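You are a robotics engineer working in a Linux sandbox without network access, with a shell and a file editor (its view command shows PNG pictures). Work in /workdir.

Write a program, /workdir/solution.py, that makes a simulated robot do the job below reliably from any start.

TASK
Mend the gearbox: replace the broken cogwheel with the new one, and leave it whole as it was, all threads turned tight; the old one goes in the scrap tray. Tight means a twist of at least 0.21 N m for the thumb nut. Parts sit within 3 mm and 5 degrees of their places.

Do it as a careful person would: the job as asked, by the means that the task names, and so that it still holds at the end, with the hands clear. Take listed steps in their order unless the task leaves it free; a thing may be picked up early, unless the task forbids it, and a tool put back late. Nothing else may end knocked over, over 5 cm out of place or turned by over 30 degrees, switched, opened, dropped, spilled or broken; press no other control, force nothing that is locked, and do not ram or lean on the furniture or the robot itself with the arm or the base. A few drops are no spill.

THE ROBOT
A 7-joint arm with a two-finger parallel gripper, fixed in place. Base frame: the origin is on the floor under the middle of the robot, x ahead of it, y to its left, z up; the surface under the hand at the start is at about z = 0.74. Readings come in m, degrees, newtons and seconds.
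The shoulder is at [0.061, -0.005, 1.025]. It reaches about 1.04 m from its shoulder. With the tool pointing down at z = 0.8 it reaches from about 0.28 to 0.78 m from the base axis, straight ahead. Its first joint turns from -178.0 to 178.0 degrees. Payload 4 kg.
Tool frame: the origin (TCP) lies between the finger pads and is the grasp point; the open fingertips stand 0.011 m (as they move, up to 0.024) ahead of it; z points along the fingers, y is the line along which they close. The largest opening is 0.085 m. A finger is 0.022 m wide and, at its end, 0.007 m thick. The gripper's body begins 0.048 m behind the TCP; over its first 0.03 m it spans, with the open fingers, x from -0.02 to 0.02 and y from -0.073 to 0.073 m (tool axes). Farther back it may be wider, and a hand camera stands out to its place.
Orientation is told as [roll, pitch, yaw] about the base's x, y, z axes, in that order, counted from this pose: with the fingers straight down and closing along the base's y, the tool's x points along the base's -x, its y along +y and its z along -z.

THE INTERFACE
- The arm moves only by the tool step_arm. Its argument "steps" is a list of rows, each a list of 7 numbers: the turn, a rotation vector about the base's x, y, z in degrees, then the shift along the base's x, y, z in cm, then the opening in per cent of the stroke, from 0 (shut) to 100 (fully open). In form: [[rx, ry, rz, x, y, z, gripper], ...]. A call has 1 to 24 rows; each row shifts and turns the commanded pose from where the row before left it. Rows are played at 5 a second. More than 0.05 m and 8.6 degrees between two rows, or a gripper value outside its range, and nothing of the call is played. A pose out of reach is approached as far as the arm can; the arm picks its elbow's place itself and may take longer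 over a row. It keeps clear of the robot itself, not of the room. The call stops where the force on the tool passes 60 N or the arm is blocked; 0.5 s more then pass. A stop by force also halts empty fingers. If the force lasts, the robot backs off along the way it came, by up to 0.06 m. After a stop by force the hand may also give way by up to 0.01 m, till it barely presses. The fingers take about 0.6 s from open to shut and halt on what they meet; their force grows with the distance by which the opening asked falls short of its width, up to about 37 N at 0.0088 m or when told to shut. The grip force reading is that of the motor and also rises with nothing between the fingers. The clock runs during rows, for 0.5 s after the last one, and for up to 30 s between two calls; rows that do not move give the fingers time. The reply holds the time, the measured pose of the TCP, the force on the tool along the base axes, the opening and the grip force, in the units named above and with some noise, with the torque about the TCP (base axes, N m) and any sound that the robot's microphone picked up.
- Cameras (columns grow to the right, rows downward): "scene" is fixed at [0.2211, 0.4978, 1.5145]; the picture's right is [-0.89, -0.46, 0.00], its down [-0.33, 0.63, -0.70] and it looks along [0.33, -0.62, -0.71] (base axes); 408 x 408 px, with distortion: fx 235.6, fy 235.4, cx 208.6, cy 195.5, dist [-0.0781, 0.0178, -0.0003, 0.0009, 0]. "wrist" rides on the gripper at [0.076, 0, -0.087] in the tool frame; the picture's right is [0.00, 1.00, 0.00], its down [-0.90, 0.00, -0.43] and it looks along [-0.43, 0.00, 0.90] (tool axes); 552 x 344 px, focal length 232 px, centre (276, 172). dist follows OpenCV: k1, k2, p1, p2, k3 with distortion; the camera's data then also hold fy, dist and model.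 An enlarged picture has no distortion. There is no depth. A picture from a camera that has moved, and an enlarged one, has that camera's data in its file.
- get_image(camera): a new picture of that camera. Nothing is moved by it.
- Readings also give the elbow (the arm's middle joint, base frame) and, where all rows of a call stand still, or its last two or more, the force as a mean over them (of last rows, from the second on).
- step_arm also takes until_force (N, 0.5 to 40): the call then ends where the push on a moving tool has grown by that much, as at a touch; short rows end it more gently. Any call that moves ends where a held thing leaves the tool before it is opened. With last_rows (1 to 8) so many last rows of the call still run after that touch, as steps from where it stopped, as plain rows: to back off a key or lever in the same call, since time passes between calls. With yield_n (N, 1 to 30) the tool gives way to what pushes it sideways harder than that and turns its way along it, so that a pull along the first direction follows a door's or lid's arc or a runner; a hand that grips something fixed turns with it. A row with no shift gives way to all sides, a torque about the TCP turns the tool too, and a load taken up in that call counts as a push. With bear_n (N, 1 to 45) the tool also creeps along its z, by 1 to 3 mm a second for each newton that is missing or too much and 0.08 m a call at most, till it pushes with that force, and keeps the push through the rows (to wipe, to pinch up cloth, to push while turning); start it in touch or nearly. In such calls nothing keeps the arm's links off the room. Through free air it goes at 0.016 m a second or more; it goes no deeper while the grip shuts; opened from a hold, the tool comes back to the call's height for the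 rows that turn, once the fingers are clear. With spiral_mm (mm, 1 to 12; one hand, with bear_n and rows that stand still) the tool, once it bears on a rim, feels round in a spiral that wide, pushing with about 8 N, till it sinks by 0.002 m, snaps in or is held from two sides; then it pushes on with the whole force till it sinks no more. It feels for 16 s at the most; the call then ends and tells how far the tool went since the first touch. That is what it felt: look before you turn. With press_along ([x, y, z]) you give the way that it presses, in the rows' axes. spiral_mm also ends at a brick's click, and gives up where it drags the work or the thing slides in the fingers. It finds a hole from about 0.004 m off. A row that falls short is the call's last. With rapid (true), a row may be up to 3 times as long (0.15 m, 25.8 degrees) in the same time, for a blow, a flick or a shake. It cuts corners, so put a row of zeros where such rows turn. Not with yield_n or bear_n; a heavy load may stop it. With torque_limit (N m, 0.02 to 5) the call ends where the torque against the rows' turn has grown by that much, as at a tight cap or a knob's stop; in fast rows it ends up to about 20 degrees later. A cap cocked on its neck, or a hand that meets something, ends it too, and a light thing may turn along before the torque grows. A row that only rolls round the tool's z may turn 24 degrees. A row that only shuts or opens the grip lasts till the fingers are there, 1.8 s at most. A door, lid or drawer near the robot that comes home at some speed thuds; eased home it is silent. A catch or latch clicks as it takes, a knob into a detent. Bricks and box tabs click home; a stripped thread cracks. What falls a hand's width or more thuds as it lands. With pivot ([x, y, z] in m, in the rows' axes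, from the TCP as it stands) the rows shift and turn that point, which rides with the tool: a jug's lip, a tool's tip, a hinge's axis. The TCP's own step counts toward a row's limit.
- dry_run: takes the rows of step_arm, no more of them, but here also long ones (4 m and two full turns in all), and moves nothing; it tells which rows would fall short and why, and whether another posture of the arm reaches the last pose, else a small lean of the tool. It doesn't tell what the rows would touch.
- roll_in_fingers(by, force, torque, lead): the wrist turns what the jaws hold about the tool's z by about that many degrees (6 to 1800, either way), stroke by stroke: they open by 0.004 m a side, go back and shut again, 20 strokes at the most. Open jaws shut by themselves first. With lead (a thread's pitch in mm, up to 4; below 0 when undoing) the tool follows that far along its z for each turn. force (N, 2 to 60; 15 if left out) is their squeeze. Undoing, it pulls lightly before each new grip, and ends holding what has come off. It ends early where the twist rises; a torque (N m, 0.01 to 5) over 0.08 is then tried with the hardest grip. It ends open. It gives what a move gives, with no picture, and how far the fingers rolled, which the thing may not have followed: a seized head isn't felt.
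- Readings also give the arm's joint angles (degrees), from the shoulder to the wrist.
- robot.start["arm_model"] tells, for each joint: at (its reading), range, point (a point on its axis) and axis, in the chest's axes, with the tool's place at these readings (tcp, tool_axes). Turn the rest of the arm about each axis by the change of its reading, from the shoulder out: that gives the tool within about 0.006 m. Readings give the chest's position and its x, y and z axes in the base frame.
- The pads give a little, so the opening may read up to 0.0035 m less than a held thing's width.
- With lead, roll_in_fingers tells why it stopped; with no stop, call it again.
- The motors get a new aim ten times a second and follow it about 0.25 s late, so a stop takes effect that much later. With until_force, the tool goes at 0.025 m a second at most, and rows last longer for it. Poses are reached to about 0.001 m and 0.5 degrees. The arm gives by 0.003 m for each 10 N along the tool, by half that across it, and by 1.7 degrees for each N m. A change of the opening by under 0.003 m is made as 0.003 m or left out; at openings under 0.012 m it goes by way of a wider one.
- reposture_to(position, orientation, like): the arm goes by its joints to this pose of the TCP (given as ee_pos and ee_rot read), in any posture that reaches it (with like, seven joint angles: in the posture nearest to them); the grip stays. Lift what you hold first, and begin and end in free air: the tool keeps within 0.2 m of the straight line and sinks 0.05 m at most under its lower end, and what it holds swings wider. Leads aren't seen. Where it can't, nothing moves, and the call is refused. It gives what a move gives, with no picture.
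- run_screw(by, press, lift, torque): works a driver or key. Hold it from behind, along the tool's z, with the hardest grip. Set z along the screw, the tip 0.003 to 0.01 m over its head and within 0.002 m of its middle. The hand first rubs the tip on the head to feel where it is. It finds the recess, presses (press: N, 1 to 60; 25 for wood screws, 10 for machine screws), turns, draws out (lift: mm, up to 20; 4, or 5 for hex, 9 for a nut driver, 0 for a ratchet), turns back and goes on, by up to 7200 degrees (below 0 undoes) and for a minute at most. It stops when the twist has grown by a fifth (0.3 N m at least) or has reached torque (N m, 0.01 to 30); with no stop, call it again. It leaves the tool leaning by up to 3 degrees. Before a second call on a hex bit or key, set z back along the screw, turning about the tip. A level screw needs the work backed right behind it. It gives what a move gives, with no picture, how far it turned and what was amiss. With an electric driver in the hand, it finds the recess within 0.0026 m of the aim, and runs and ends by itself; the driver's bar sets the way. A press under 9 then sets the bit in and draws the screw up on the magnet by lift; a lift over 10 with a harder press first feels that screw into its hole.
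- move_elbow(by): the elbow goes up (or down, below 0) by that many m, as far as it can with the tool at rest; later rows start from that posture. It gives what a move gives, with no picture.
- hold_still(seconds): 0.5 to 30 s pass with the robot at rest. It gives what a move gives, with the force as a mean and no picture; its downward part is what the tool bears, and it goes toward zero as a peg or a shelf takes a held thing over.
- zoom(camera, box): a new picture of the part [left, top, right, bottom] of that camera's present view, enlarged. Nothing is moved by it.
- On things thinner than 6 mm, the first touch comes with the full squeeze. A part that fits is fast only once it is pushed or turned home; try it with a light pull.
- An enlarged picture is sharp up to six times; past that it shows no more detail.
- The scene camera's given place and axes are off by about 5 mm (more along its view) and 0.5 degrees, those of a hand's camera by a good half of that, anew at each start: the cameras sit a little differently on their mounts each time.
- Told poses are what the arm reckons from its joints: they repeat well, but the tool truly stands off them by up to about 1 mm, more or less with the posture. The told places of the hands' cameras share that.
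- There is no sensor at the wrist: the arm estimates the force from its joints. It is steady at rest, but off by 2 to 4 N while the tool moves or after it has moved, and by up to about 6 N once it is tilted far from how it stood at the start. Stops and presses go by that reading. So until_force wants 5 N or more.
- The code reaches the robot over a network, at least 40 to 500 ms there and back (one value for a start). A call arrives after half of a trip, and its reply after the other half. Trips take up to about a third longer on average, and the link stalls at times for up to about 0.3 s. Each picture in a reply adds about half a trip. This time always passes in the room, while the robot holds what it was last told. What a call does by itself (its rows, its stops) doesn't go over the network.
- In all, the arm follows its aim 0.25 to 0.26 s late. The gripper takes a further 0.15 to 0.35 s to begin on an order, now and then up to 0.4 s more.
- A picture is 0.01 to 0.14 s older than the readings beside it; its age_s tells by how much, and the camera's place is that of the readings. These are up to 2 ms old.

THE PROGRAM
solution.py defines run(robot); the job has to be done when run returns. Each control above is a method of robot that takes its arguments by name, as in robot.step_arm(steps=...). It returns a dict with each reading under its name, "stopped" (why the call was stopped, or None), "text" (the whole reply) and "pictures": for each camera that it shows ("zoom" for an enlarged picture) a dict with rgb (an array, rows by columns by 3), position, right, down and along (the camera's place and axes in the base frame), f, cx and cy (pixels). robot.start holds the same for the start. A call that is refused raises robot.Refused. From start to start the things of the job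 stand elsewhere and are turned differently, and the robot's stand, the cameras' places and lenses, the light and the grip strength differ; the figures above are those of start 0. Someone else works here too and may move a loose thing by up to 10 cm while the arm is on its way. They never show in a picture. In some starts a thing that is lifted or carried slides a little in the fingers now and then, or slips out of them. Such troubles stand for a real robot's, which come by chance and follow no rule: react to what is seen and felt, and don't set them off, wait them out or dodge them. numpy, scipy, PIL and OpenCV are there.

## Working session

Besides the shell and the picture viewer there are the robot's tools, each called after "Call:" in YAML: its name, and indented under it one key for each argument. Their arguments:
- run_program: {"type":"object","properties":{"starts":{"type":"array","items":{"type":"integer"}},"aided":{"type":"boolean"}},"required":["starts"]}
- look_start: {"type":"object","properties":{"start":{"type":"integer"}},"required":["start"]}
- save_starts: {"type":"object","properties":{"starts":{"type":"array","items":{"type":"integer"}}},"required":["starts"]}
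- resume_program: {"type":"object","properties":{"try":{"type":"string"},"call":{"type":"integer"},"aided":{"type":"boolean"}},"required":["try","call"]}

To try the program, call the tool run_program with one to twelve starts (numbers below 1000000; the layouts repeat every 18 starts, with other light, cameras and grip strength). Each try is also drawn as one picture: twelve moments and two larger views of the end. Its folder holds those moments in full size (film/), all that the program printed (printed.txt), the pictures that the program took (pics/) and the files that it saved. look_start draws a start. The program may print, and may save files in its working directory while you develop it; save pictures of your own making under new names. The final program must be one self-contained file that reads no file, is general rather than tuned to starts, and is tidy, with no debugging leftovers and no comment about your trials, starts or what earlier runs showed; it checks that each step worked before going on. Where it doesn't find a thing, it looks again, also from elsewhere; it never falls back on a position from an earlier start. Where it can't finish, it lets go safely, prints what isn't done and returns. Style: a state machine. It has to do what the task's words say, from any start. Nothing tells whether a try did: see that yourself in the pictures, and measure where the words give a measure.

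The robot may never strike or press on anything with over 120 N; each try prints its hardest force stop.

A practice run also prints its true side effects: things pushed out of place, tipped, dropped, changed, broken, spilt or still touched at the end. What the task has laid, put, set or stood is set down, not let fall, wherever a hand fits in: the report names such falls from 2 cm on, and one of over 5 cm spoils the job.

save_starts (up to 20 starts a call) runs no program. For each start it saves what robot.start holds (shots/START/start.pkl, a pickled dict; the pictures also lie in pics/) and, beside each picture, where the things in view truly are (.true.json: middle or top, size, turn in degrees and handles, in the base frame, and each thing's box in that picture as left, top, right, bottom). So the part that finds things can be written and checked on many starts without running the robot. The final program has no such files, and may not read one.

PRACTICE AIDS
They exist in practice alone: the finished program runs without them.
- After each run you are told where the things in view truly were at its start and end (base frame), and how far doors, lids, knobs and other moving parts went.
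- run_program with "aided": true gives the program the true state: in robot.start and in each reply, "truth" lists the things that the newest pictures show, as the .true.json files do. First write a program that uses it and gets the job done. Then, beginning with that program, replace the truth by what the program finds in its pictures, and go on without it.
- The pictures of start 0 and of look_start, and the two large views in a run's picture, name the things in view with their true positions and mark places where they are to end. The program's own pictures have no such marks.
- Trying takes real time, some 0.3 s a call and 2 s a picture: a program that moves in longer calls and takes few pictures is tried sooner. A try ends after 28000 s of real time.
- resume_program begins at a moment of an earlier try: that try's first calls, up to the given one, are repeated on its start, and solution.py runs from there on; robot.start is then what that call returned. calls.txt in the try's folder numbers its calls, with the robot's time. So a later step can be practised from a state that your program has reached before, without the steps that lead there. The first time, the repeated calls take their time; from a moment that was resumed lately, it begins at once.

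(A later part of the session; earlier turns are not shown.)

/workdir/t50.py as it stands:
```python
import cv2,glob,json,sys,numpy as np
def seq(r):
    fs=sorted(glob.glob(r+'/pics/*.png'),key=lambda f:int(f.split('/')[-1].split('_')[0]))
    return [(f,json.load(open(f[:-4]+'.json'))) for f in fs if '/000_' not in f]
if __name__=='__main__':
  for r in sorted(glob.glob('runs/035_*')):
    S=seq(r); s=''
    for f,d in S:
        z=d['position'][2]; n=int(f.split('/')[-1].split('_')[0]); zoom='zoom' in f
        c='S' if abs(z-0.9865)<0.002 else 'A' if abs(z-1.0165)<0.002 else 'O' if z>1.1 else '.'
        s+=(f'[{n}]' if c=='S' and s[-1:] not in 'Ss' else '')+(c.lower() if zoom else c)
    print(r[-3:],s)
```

```bash
cd /workdir && cmp solution.py solution_final.py && echo same && wc -l solution.py && cat endpics.py && python3 endpics.py runs/039_* && ls -la v/final.png
```

```text
same
1628 solution.py
from t50 import *
ims=[]
for r in sys.argv[1:]:
    f=seq(r)[-1][0]; im=cv2.imread(f)[10:190,100:450].copy(); cv2.putText(im,r.split('start')[-1],(4,18),0,0.6,(0,0,255),2); ims.append(im)
while len(ims)%4: ims.append(ims[0]*0)
cv2.imwrite('v/final.png',np.vstack([np.hstack(ims[i:i+4]) for i in range(0,len(ims),4)]))
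-rw-r--r-- 1 agent agent 1065387 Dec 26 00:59 v/final.png
```

```bash
cd /workdir && cat searches.py; for d in runs/039_*; do echo "== $d"; cat $d/printed.txt | tail -n 25; done
```

```text
from t50 import *
rows=[]
for r in sys.argv[1:]:
    S=seq(r); N=[int(f.split('/')[-1].split('_')[0]) for f,_ in S]; Z=[d['position'][2] for _,d in S]
    for i in range(9,len(S)-5):
        if abs(Z[i-1]-1.0165)<0.002 and all(abs(z-0.9865)<0.012 for z in Z[i:i+3]) and all('zoom' not in f for f,_ in S[i:i+3]):
            row=[]
            for j in (i-3,i-2,i-1,i+1,i+5):
                im=cv2.resize(cv2.imread(S[j][0]),(276,172),interpolation=cv2.INTER_AREA); cv2.putText(im,f"{r.split('start')[-1]}:{N[j]}",(4,14),0,0.5,(0,0,255),1); row.append(im)
            rows.append(np.hstack(row))
cv2.imwrite('v/a.png',np.vstack(rows))
== runs/039_start400
Looking for the output gear.
A thumb nut is turned tight, to 0.3 N m.
A thumb nut is turned tight, to 0.3 N m.
The gearbox is mended.
== runs/039_start401
A thumb nut is turned tight, to 0.3 N m.
A thumb nut is turned tight, to 0.3 N m.
The gearbox is mended.
== runs/039_start402
A thumb nut is turned tight, to 0.3 N m.
A thumb nut is turned tight, to 0.3 N m.
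The gearbox is mended.
== runs/039_start403
The thumb nut has slipped out of the fingers.
Looking for the thumb nut.
Looking for the new cogwheel.
A thumb nut is turned tight, to 0.3 N m.
A thumb nut is turned tight, to 0.3 N m.
The gearbox is mended.
== runs/039_start404
A thumb nut is turned tight, to 0.3 N m.
A thumb nut is turned tight, to 0.3 N m.
The gearbox is mended.
== runs/039_start405
A thumb nut is turned tight, to 0.3 N m.
A thumb nut is turned tight, to 0.3 N m.
The gearbox is mended.
== runs/039_start406
A thumb nut is turned tight, to 0.3 N m.
The grip on the thumb nut was no good.
Looking for the thumb nut.
A thumb nut is turned tight, to 0.3 N m.
The gearbox is mended.
== runs/039_start407
A thumb nut is turned tight, to 0.3 N m.
A thumb nut is turned tight, to 0.3 N m.
The gearbox is mended.
== runs/039_start408
A thumb nut is turned tight, to 0.3 N m.
A thumb nut is turned tight, to 0.3 N m.
The gearbox is mended.
== runs/039_start409
A thumb nut is turned tight, to 0.3 N m.
A thumb nut is turned tight, to 0.3 N m.
The gearbox is mended.
== runs/039_start410
The new cogwheel has slipped out of the fingers.
Looking for the new cogwheel.
A thumb nut is turned tight, to 0.3 N m.
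The thumb nut has slipped out of the fingers.
Looking for the thumb nut.
Looking for the thumb nut.
A thumb nut is turned tight, to 0.3 N m.
The gearbox is mended.
== runs/039_start411
A thumb nut is turned tight, to 0.3 N m.
A thumb nut is turned tight, to 0.3 N m.
The gearbox is mended.
```

View /workdir/v/final.png

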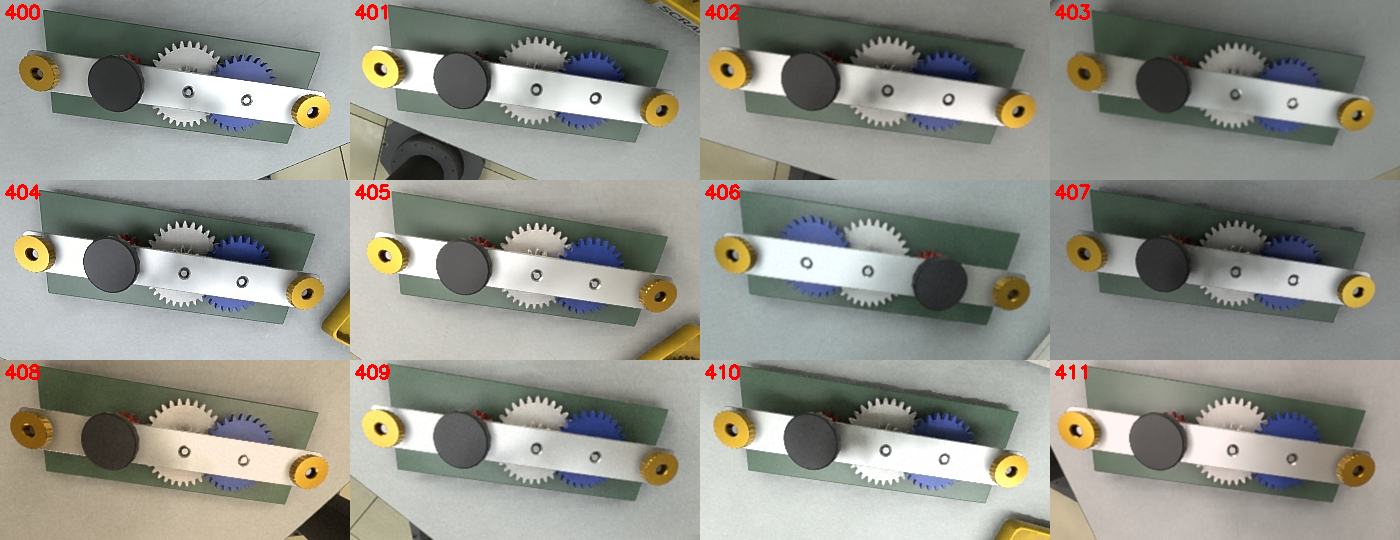

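```bash
cd /workdir && python3 searches.py runs/039_start400 runs/039_start403 runs/039_start406 runs/039_start410 && ls -la v/a.png && ls runs/039_start410 runs/039_start410/film
```

```text
-rw-r--r-- 1 agent agent 2355459 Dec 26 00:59 v/a.png
runs/039_start410:
calls.txt
film
film.png
pics
printed.txt
solution.py

runs/039_start410/film:
00_0s.png
01_43s.png
02_93s.png
03_137s.png
04_228s.png
05_321s.png
06_500s.png
07_717s.png
08_887s.png
09_1041s.png
10_1286s.png
11_1472s.png
```

View /workdir/v/a.png

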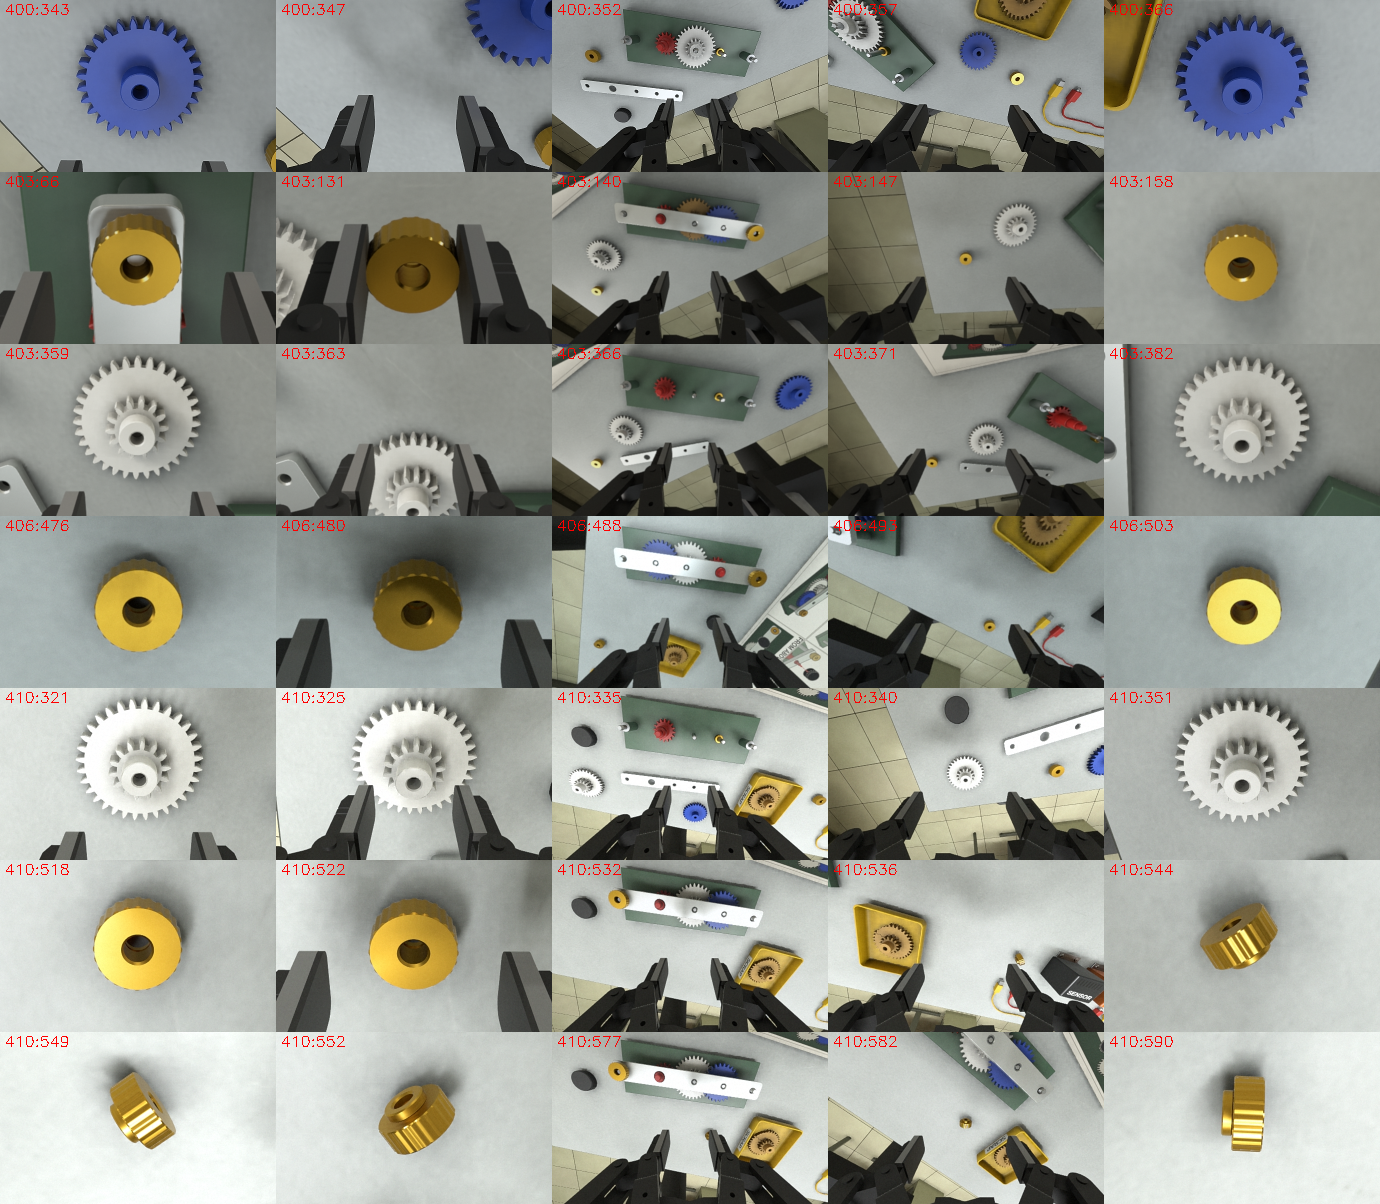

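View /workdir/runs/039_start410/film.png

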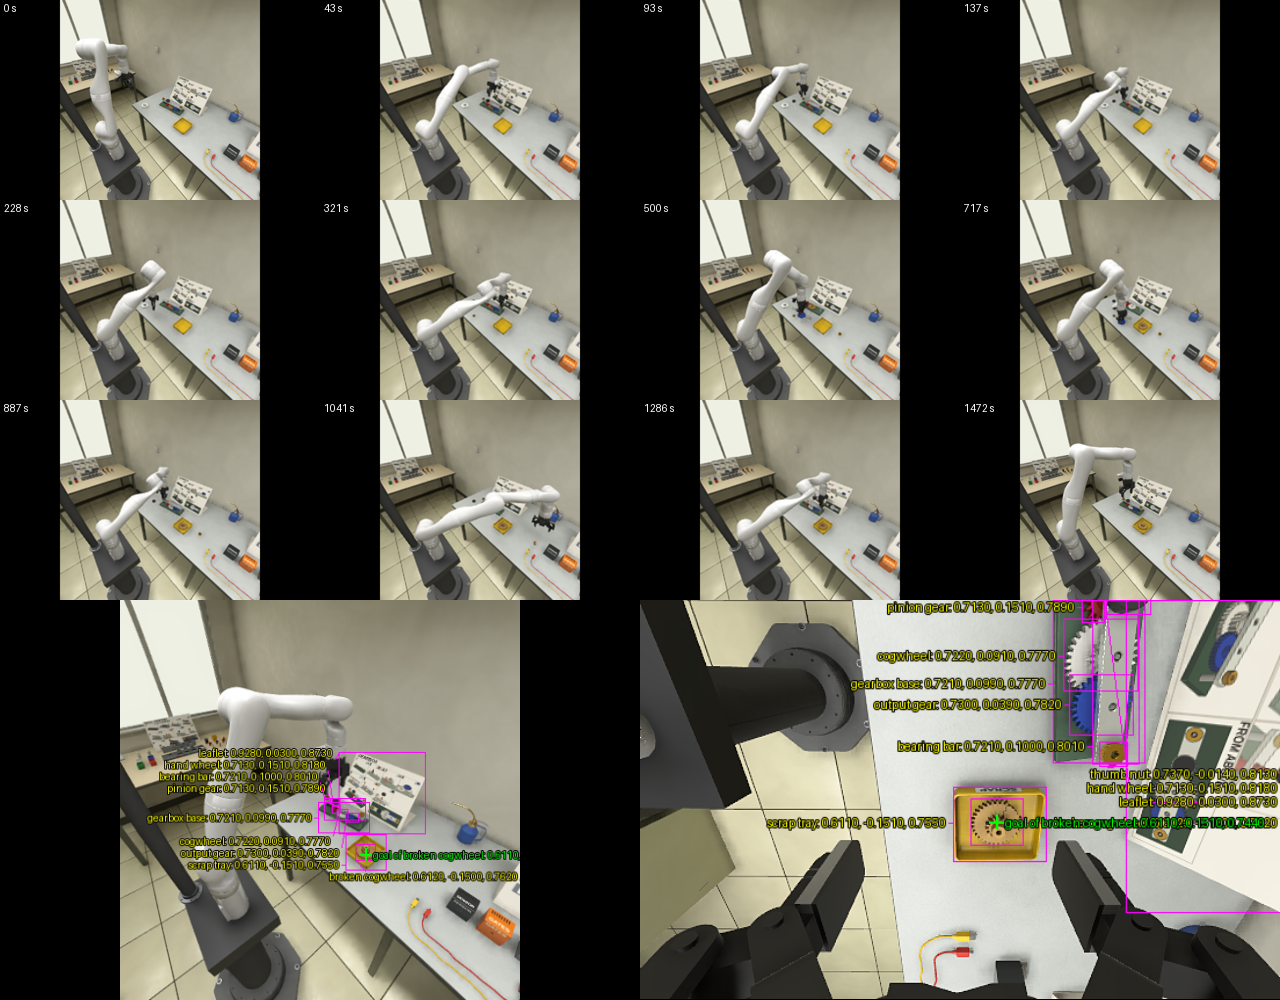

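```bash
cd /workdir && cmp solution.py runs/039_start410/solution.py && echo "same as tried"; grep -nE "open\(|truth|pickle|imwrite|imread|np\.load|np\.save|DEBUG|debug|start [0-9]|trial" solution.py; sed -n 1,60p solution.py; tail -n 90 solution.py
```

```text
same as tried
"""Mends the gearbox: takes it apart, scraps the broken cogwheel, fits the new one and puts it together again."""
from copy import copy
from dataclasses import dataclass, replace
from functools import cached_property

import cv2
import numpy as np
from scipy import ndimage
from scipy.spatial.transform import Rotation

MM = 0.001
TABLE = 0.740
TRAVEL = TABLE + 0.132
UP = np.array([0.0, 0.0, 1.0])
DOWN = np.diag([-1.0, 1.0, -1.0])
CAMERA_IN_TOOL = np.array([0.0763, 0.0, -0.0865])
CAMERA_AXES = np.array([[0.0, 1.0, 0.0], [-0.9028, 0.0, -0.43], [-0.43, 0.0, 0.9028]])
BUMP = 15.0    # N; more than this is a real touch, however the arm stands
MOUNT_SPREAD = np.array([3.0, 3.0, 4.0, 0.4, 0.4, 0.4])


# Geometry. Angles are in degrees; a tilt is a turn about a level axis.

def turn(vector):
    return Rotation.from_rotvec(vector, degrees=True).as_matrix()


def spin(yaw):
    return turn([0.0, 0.0, yaw])


def tilted(tilt):
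    return turn([tilt[0], tilt[1], 0.0])


def tilt_of(up):
    """The tilt that takes the vertical to `up`."""
    axis = np.array([-up[1], up[0] + 1e-12])
    size = np.linalg.norm(axis)
    return axis / size * np.degrees(np.arctan2(size, up[2]))


def angle_between(a, b):
    """How far two sets of axes are turned against each other."""
    return np.degrees(np.arccos(np.clip((np.sum(a * b, axis=(-2, -1)) - 1) / 2, -1, 1)))


def heading(vector):
    return np.degrees(np.arctan2(vector[1], vector[0]))


def nearest(angle, period, to):
    return angle + period * round((to - angle) / period)


def at_height(point, z):
    return np.array([point[0], point[1], z])


def distance_to_line(points, a, b):
            return self.regrip
        part.lies = None
        home = seat.point(0, part.pinch + 1.5) + part.pad * tilted(tilt) @ UP
        left = part.entry * MM - PITCH * 2 * SWING / 360
        while left > 0:
            hand.jaws(0.036)
            hand.roll(middle + SWING - hand.yaw)
            hand.settle(home + left * UP, tilt=tilt)
            self.close_on_nut()
            drop = min(left, PITCH * 2 * SWING / 360)
            hand.roll(-drop / PITCH * 360, -drop)
            left -= drop
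        hand.jaws(0.036)
        hand.roll(middle - hand.yaw)
        hand.settle(home, tilt=tilt)
        return self.tighten

    def tighten(self):
        hand = self.hand
        for twist in TWISTS:
            place, yaw, tilt = hand.aim, hand.yaw, hand.tilt
            hand.reading = self.robot.roll_in_fingers(by=360, force=37, torque=twist, lead=PITCH / MM)
            tight = 'rose to the torque' in hand.reading['text']
            hand.resync(yaw)
            hand.jaws(0.04)
            if tight:
                print(f'A thumb nut is turned tight, to {twist} N m.')
                return self.release
            hand.move(place, yaw, tilt)
        hand.back_off(0.03)
        return self.search

    def press(self):
        """Pushes the hand wheel onto its stub until it snaps and stands a tug."""
        hand = self.hand
        height = hand.tcp[2]
        for push in (13, 17, 21):
            hand.move(at_height(hand.aim, height - push * MM), tilt=hand.tilt, pace=0.003, rest=1)
            hand.move(at_height(hand.aim, hand.tcp[2]), tilt=hand.tilt, rest=1)
            if not hand.tug(SNAP_PLAY):
                return self.release
        hand.shift(0.02)
        return self.regrip

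    def is_seated(self):
        seat = self.seat(self.part)
        self.hand.travel(seat.at, self.work_yaw())
        seen = self.see(seat, 0.006)
        return seen is not None and np.linalg.norm(seen.at - seat.at) < 2.5 * MM

    def release(self):
        """Lets go of the fitted part and looks whether it sits in its place."""
        self.part.lies = None
        self.let_go()
        if self.part.shape is not NUT and self.is_seated():
            return self.finish_move
        self.follow_gearbox()
        return self.finish_move if self.is_seated() else self.search

    # The end

    def inspect(self):
        """A last look at the tray and at the gearbox."""
        if not self.in_tray():
            self.moves.append((self.old, self.scrap))
            return self.next_move
        self.hand.opening = 100.0
        whole = fit([self.view_from_above(self.gearbox)], WHOLE_GEARBOX, self.gearbox, [3, 3, 0, 0, 0, 1]).score > 0.5
        print('The gearbox is mended.' if whole else 'All parts are fitted, but the gearbox does not look whole.')
        return self.withdraw

    def give_up(self, why):
        print(f'Not finished: {why}.')
        for part, deliver in self.moves:
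            print(f'Not done: {deliver.__name__} the {part.name}.')
        try:
            if self.hand.holding and self.part.lies:
                self.tries = 0
                self.set_down()
            self.hand.jaws(max(self.hand.width, 0.06))
            self.withdraw()
        except (Dropped, Stuck, self.robot.Refused):
            print('The hand could not be withdrawn.')

    def withdraw(self):
        self.hand.travel(at_height(SURVEY[2], TABLE), -90.0, SURVEY_HEIGHT)


def run(robot):
    Job(robot).run()
```

```bash
cd /workdir && sed -n 548,625p runs/039_start410/calls.txt | cut -c1-220; python3 - <<'E'
from t50 import *
S=seq('runs/039_start410'); ims=[]
for f,d in S:
    n=int(f.split('/')[-1].split('_')[0])
    if 544<=n<=640:
        im=cv2.resize(cv2.imread(f),(276,172),interpolation=cv2.INTER_AREA); cv2.putText(im,str(n),(4,14),0,0.5,(0,0,255),1); ims.append(im)
while len(ims)%5: ims.append(ims[0]*0)
cv2.imwrite('v/b.png',np.vstack([np.hstack(ims[i:i+5]) for i in range(0,len(ims),5)]))
E
```

```text
548 1169.9 s step_arm
549 1172.0 s step_arm
550 1173.3 s step_arm
551 1176.2 s step_arm
552 1179.7 s step_arm
553 1181.0 s step_arm
554 1182.3 s step_arm
555 1185.3 s step_arm
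556 1186.8 s step_arm
557 1188.3 s step_arm
558 1189.4 s step_arm
559 1190.9 s step_arm
560 1192.0 s step_arm
561 1194.3 s step_arm
562 1194.7 s zoom
563 1196.5 s step_arm
564 1198.8 s step_arm
565 1199.2 s zoom
566 1202.7 s step_arm
567 1203.1 s zoom
568 1206.6 s step_arm
569 1207.0 s zoom
570 1210.5 s step_arm
571 1211.8 s step_arm
572 1212.2 s zoom
573 1213.6 s step_arm
574 1218.4 s step_arm
575 1219.7 s step_arm
576 1220.0 s get_image
577 1223.8 s step_arm
578 1225.1 s step_arm
579 1225.5 s zoom
580 1226.9 s step_arm
581 1231.0 s step_arm
582 1232.3 s step_arm
583 1232.7 s zoom
584 1234.2 s step_arm
585 1236.3 s step_arm
586 1237.8 s step_arm
587 1239.7 s step_arm
588 1241.3 s step_arm
589 1243.3 s step_arm
590 1243.7 s get_image
591 1244.3 s zoom
592 1245.9 s step_arm
593 1247.5 s step_arm
594 1249.1 s step_arm
595 1250.1 s step_arm
596 1251.6 s step_arm
597 1252.7 s step_arm
598 1258.5 s step_arm
599 1259.6 s step_arm
600 1260.8 s step_arm
601 1261.9 s step_arm
602 1264.0 s step_arm
603 1269.8 s step_arm
604 1271.0 s step_arm
605 1272.5 s step_arm
606 1278.5 s step_arm
607 1280.0 s step_arm
608 1285.7 s step_arm
609 1287.0 s step_arm
610 1288.5 s step_arm
611 1294.2 s step_arm
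612 1295.8 s step_arm
613 1301.5 s step_arm
614 1302.8 s step_arm
615 1304.2 s step_arm
616 1305.6 s step_arm
617 1311.3 s step_arm
618 1312.6 s step_arm
619 1318.5 s step_arm
620 1319.7 s step_arm
621 1321.2 s step_arm
622 1326.9 s step_arm
623 1328.4 s step_arm
624 1334.9 s step_arm
625 1336.9 s step_arm
```

View /workdir/v/b.png

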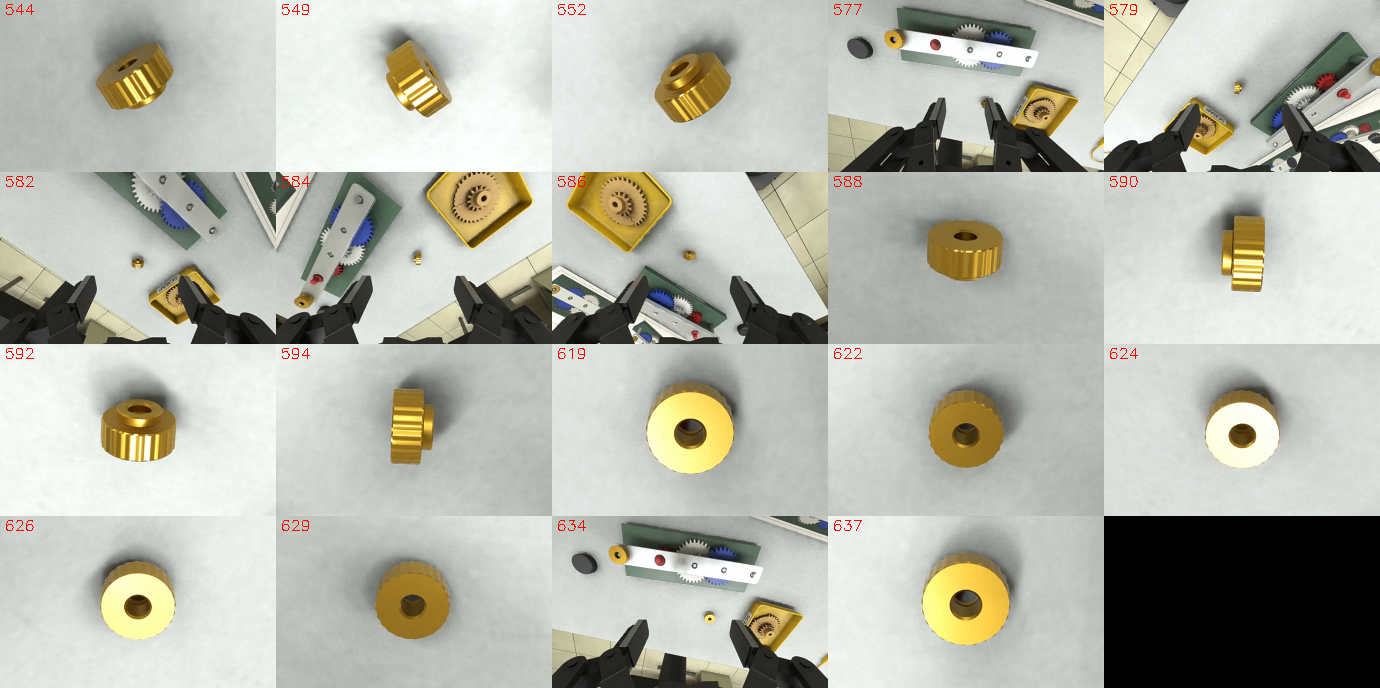

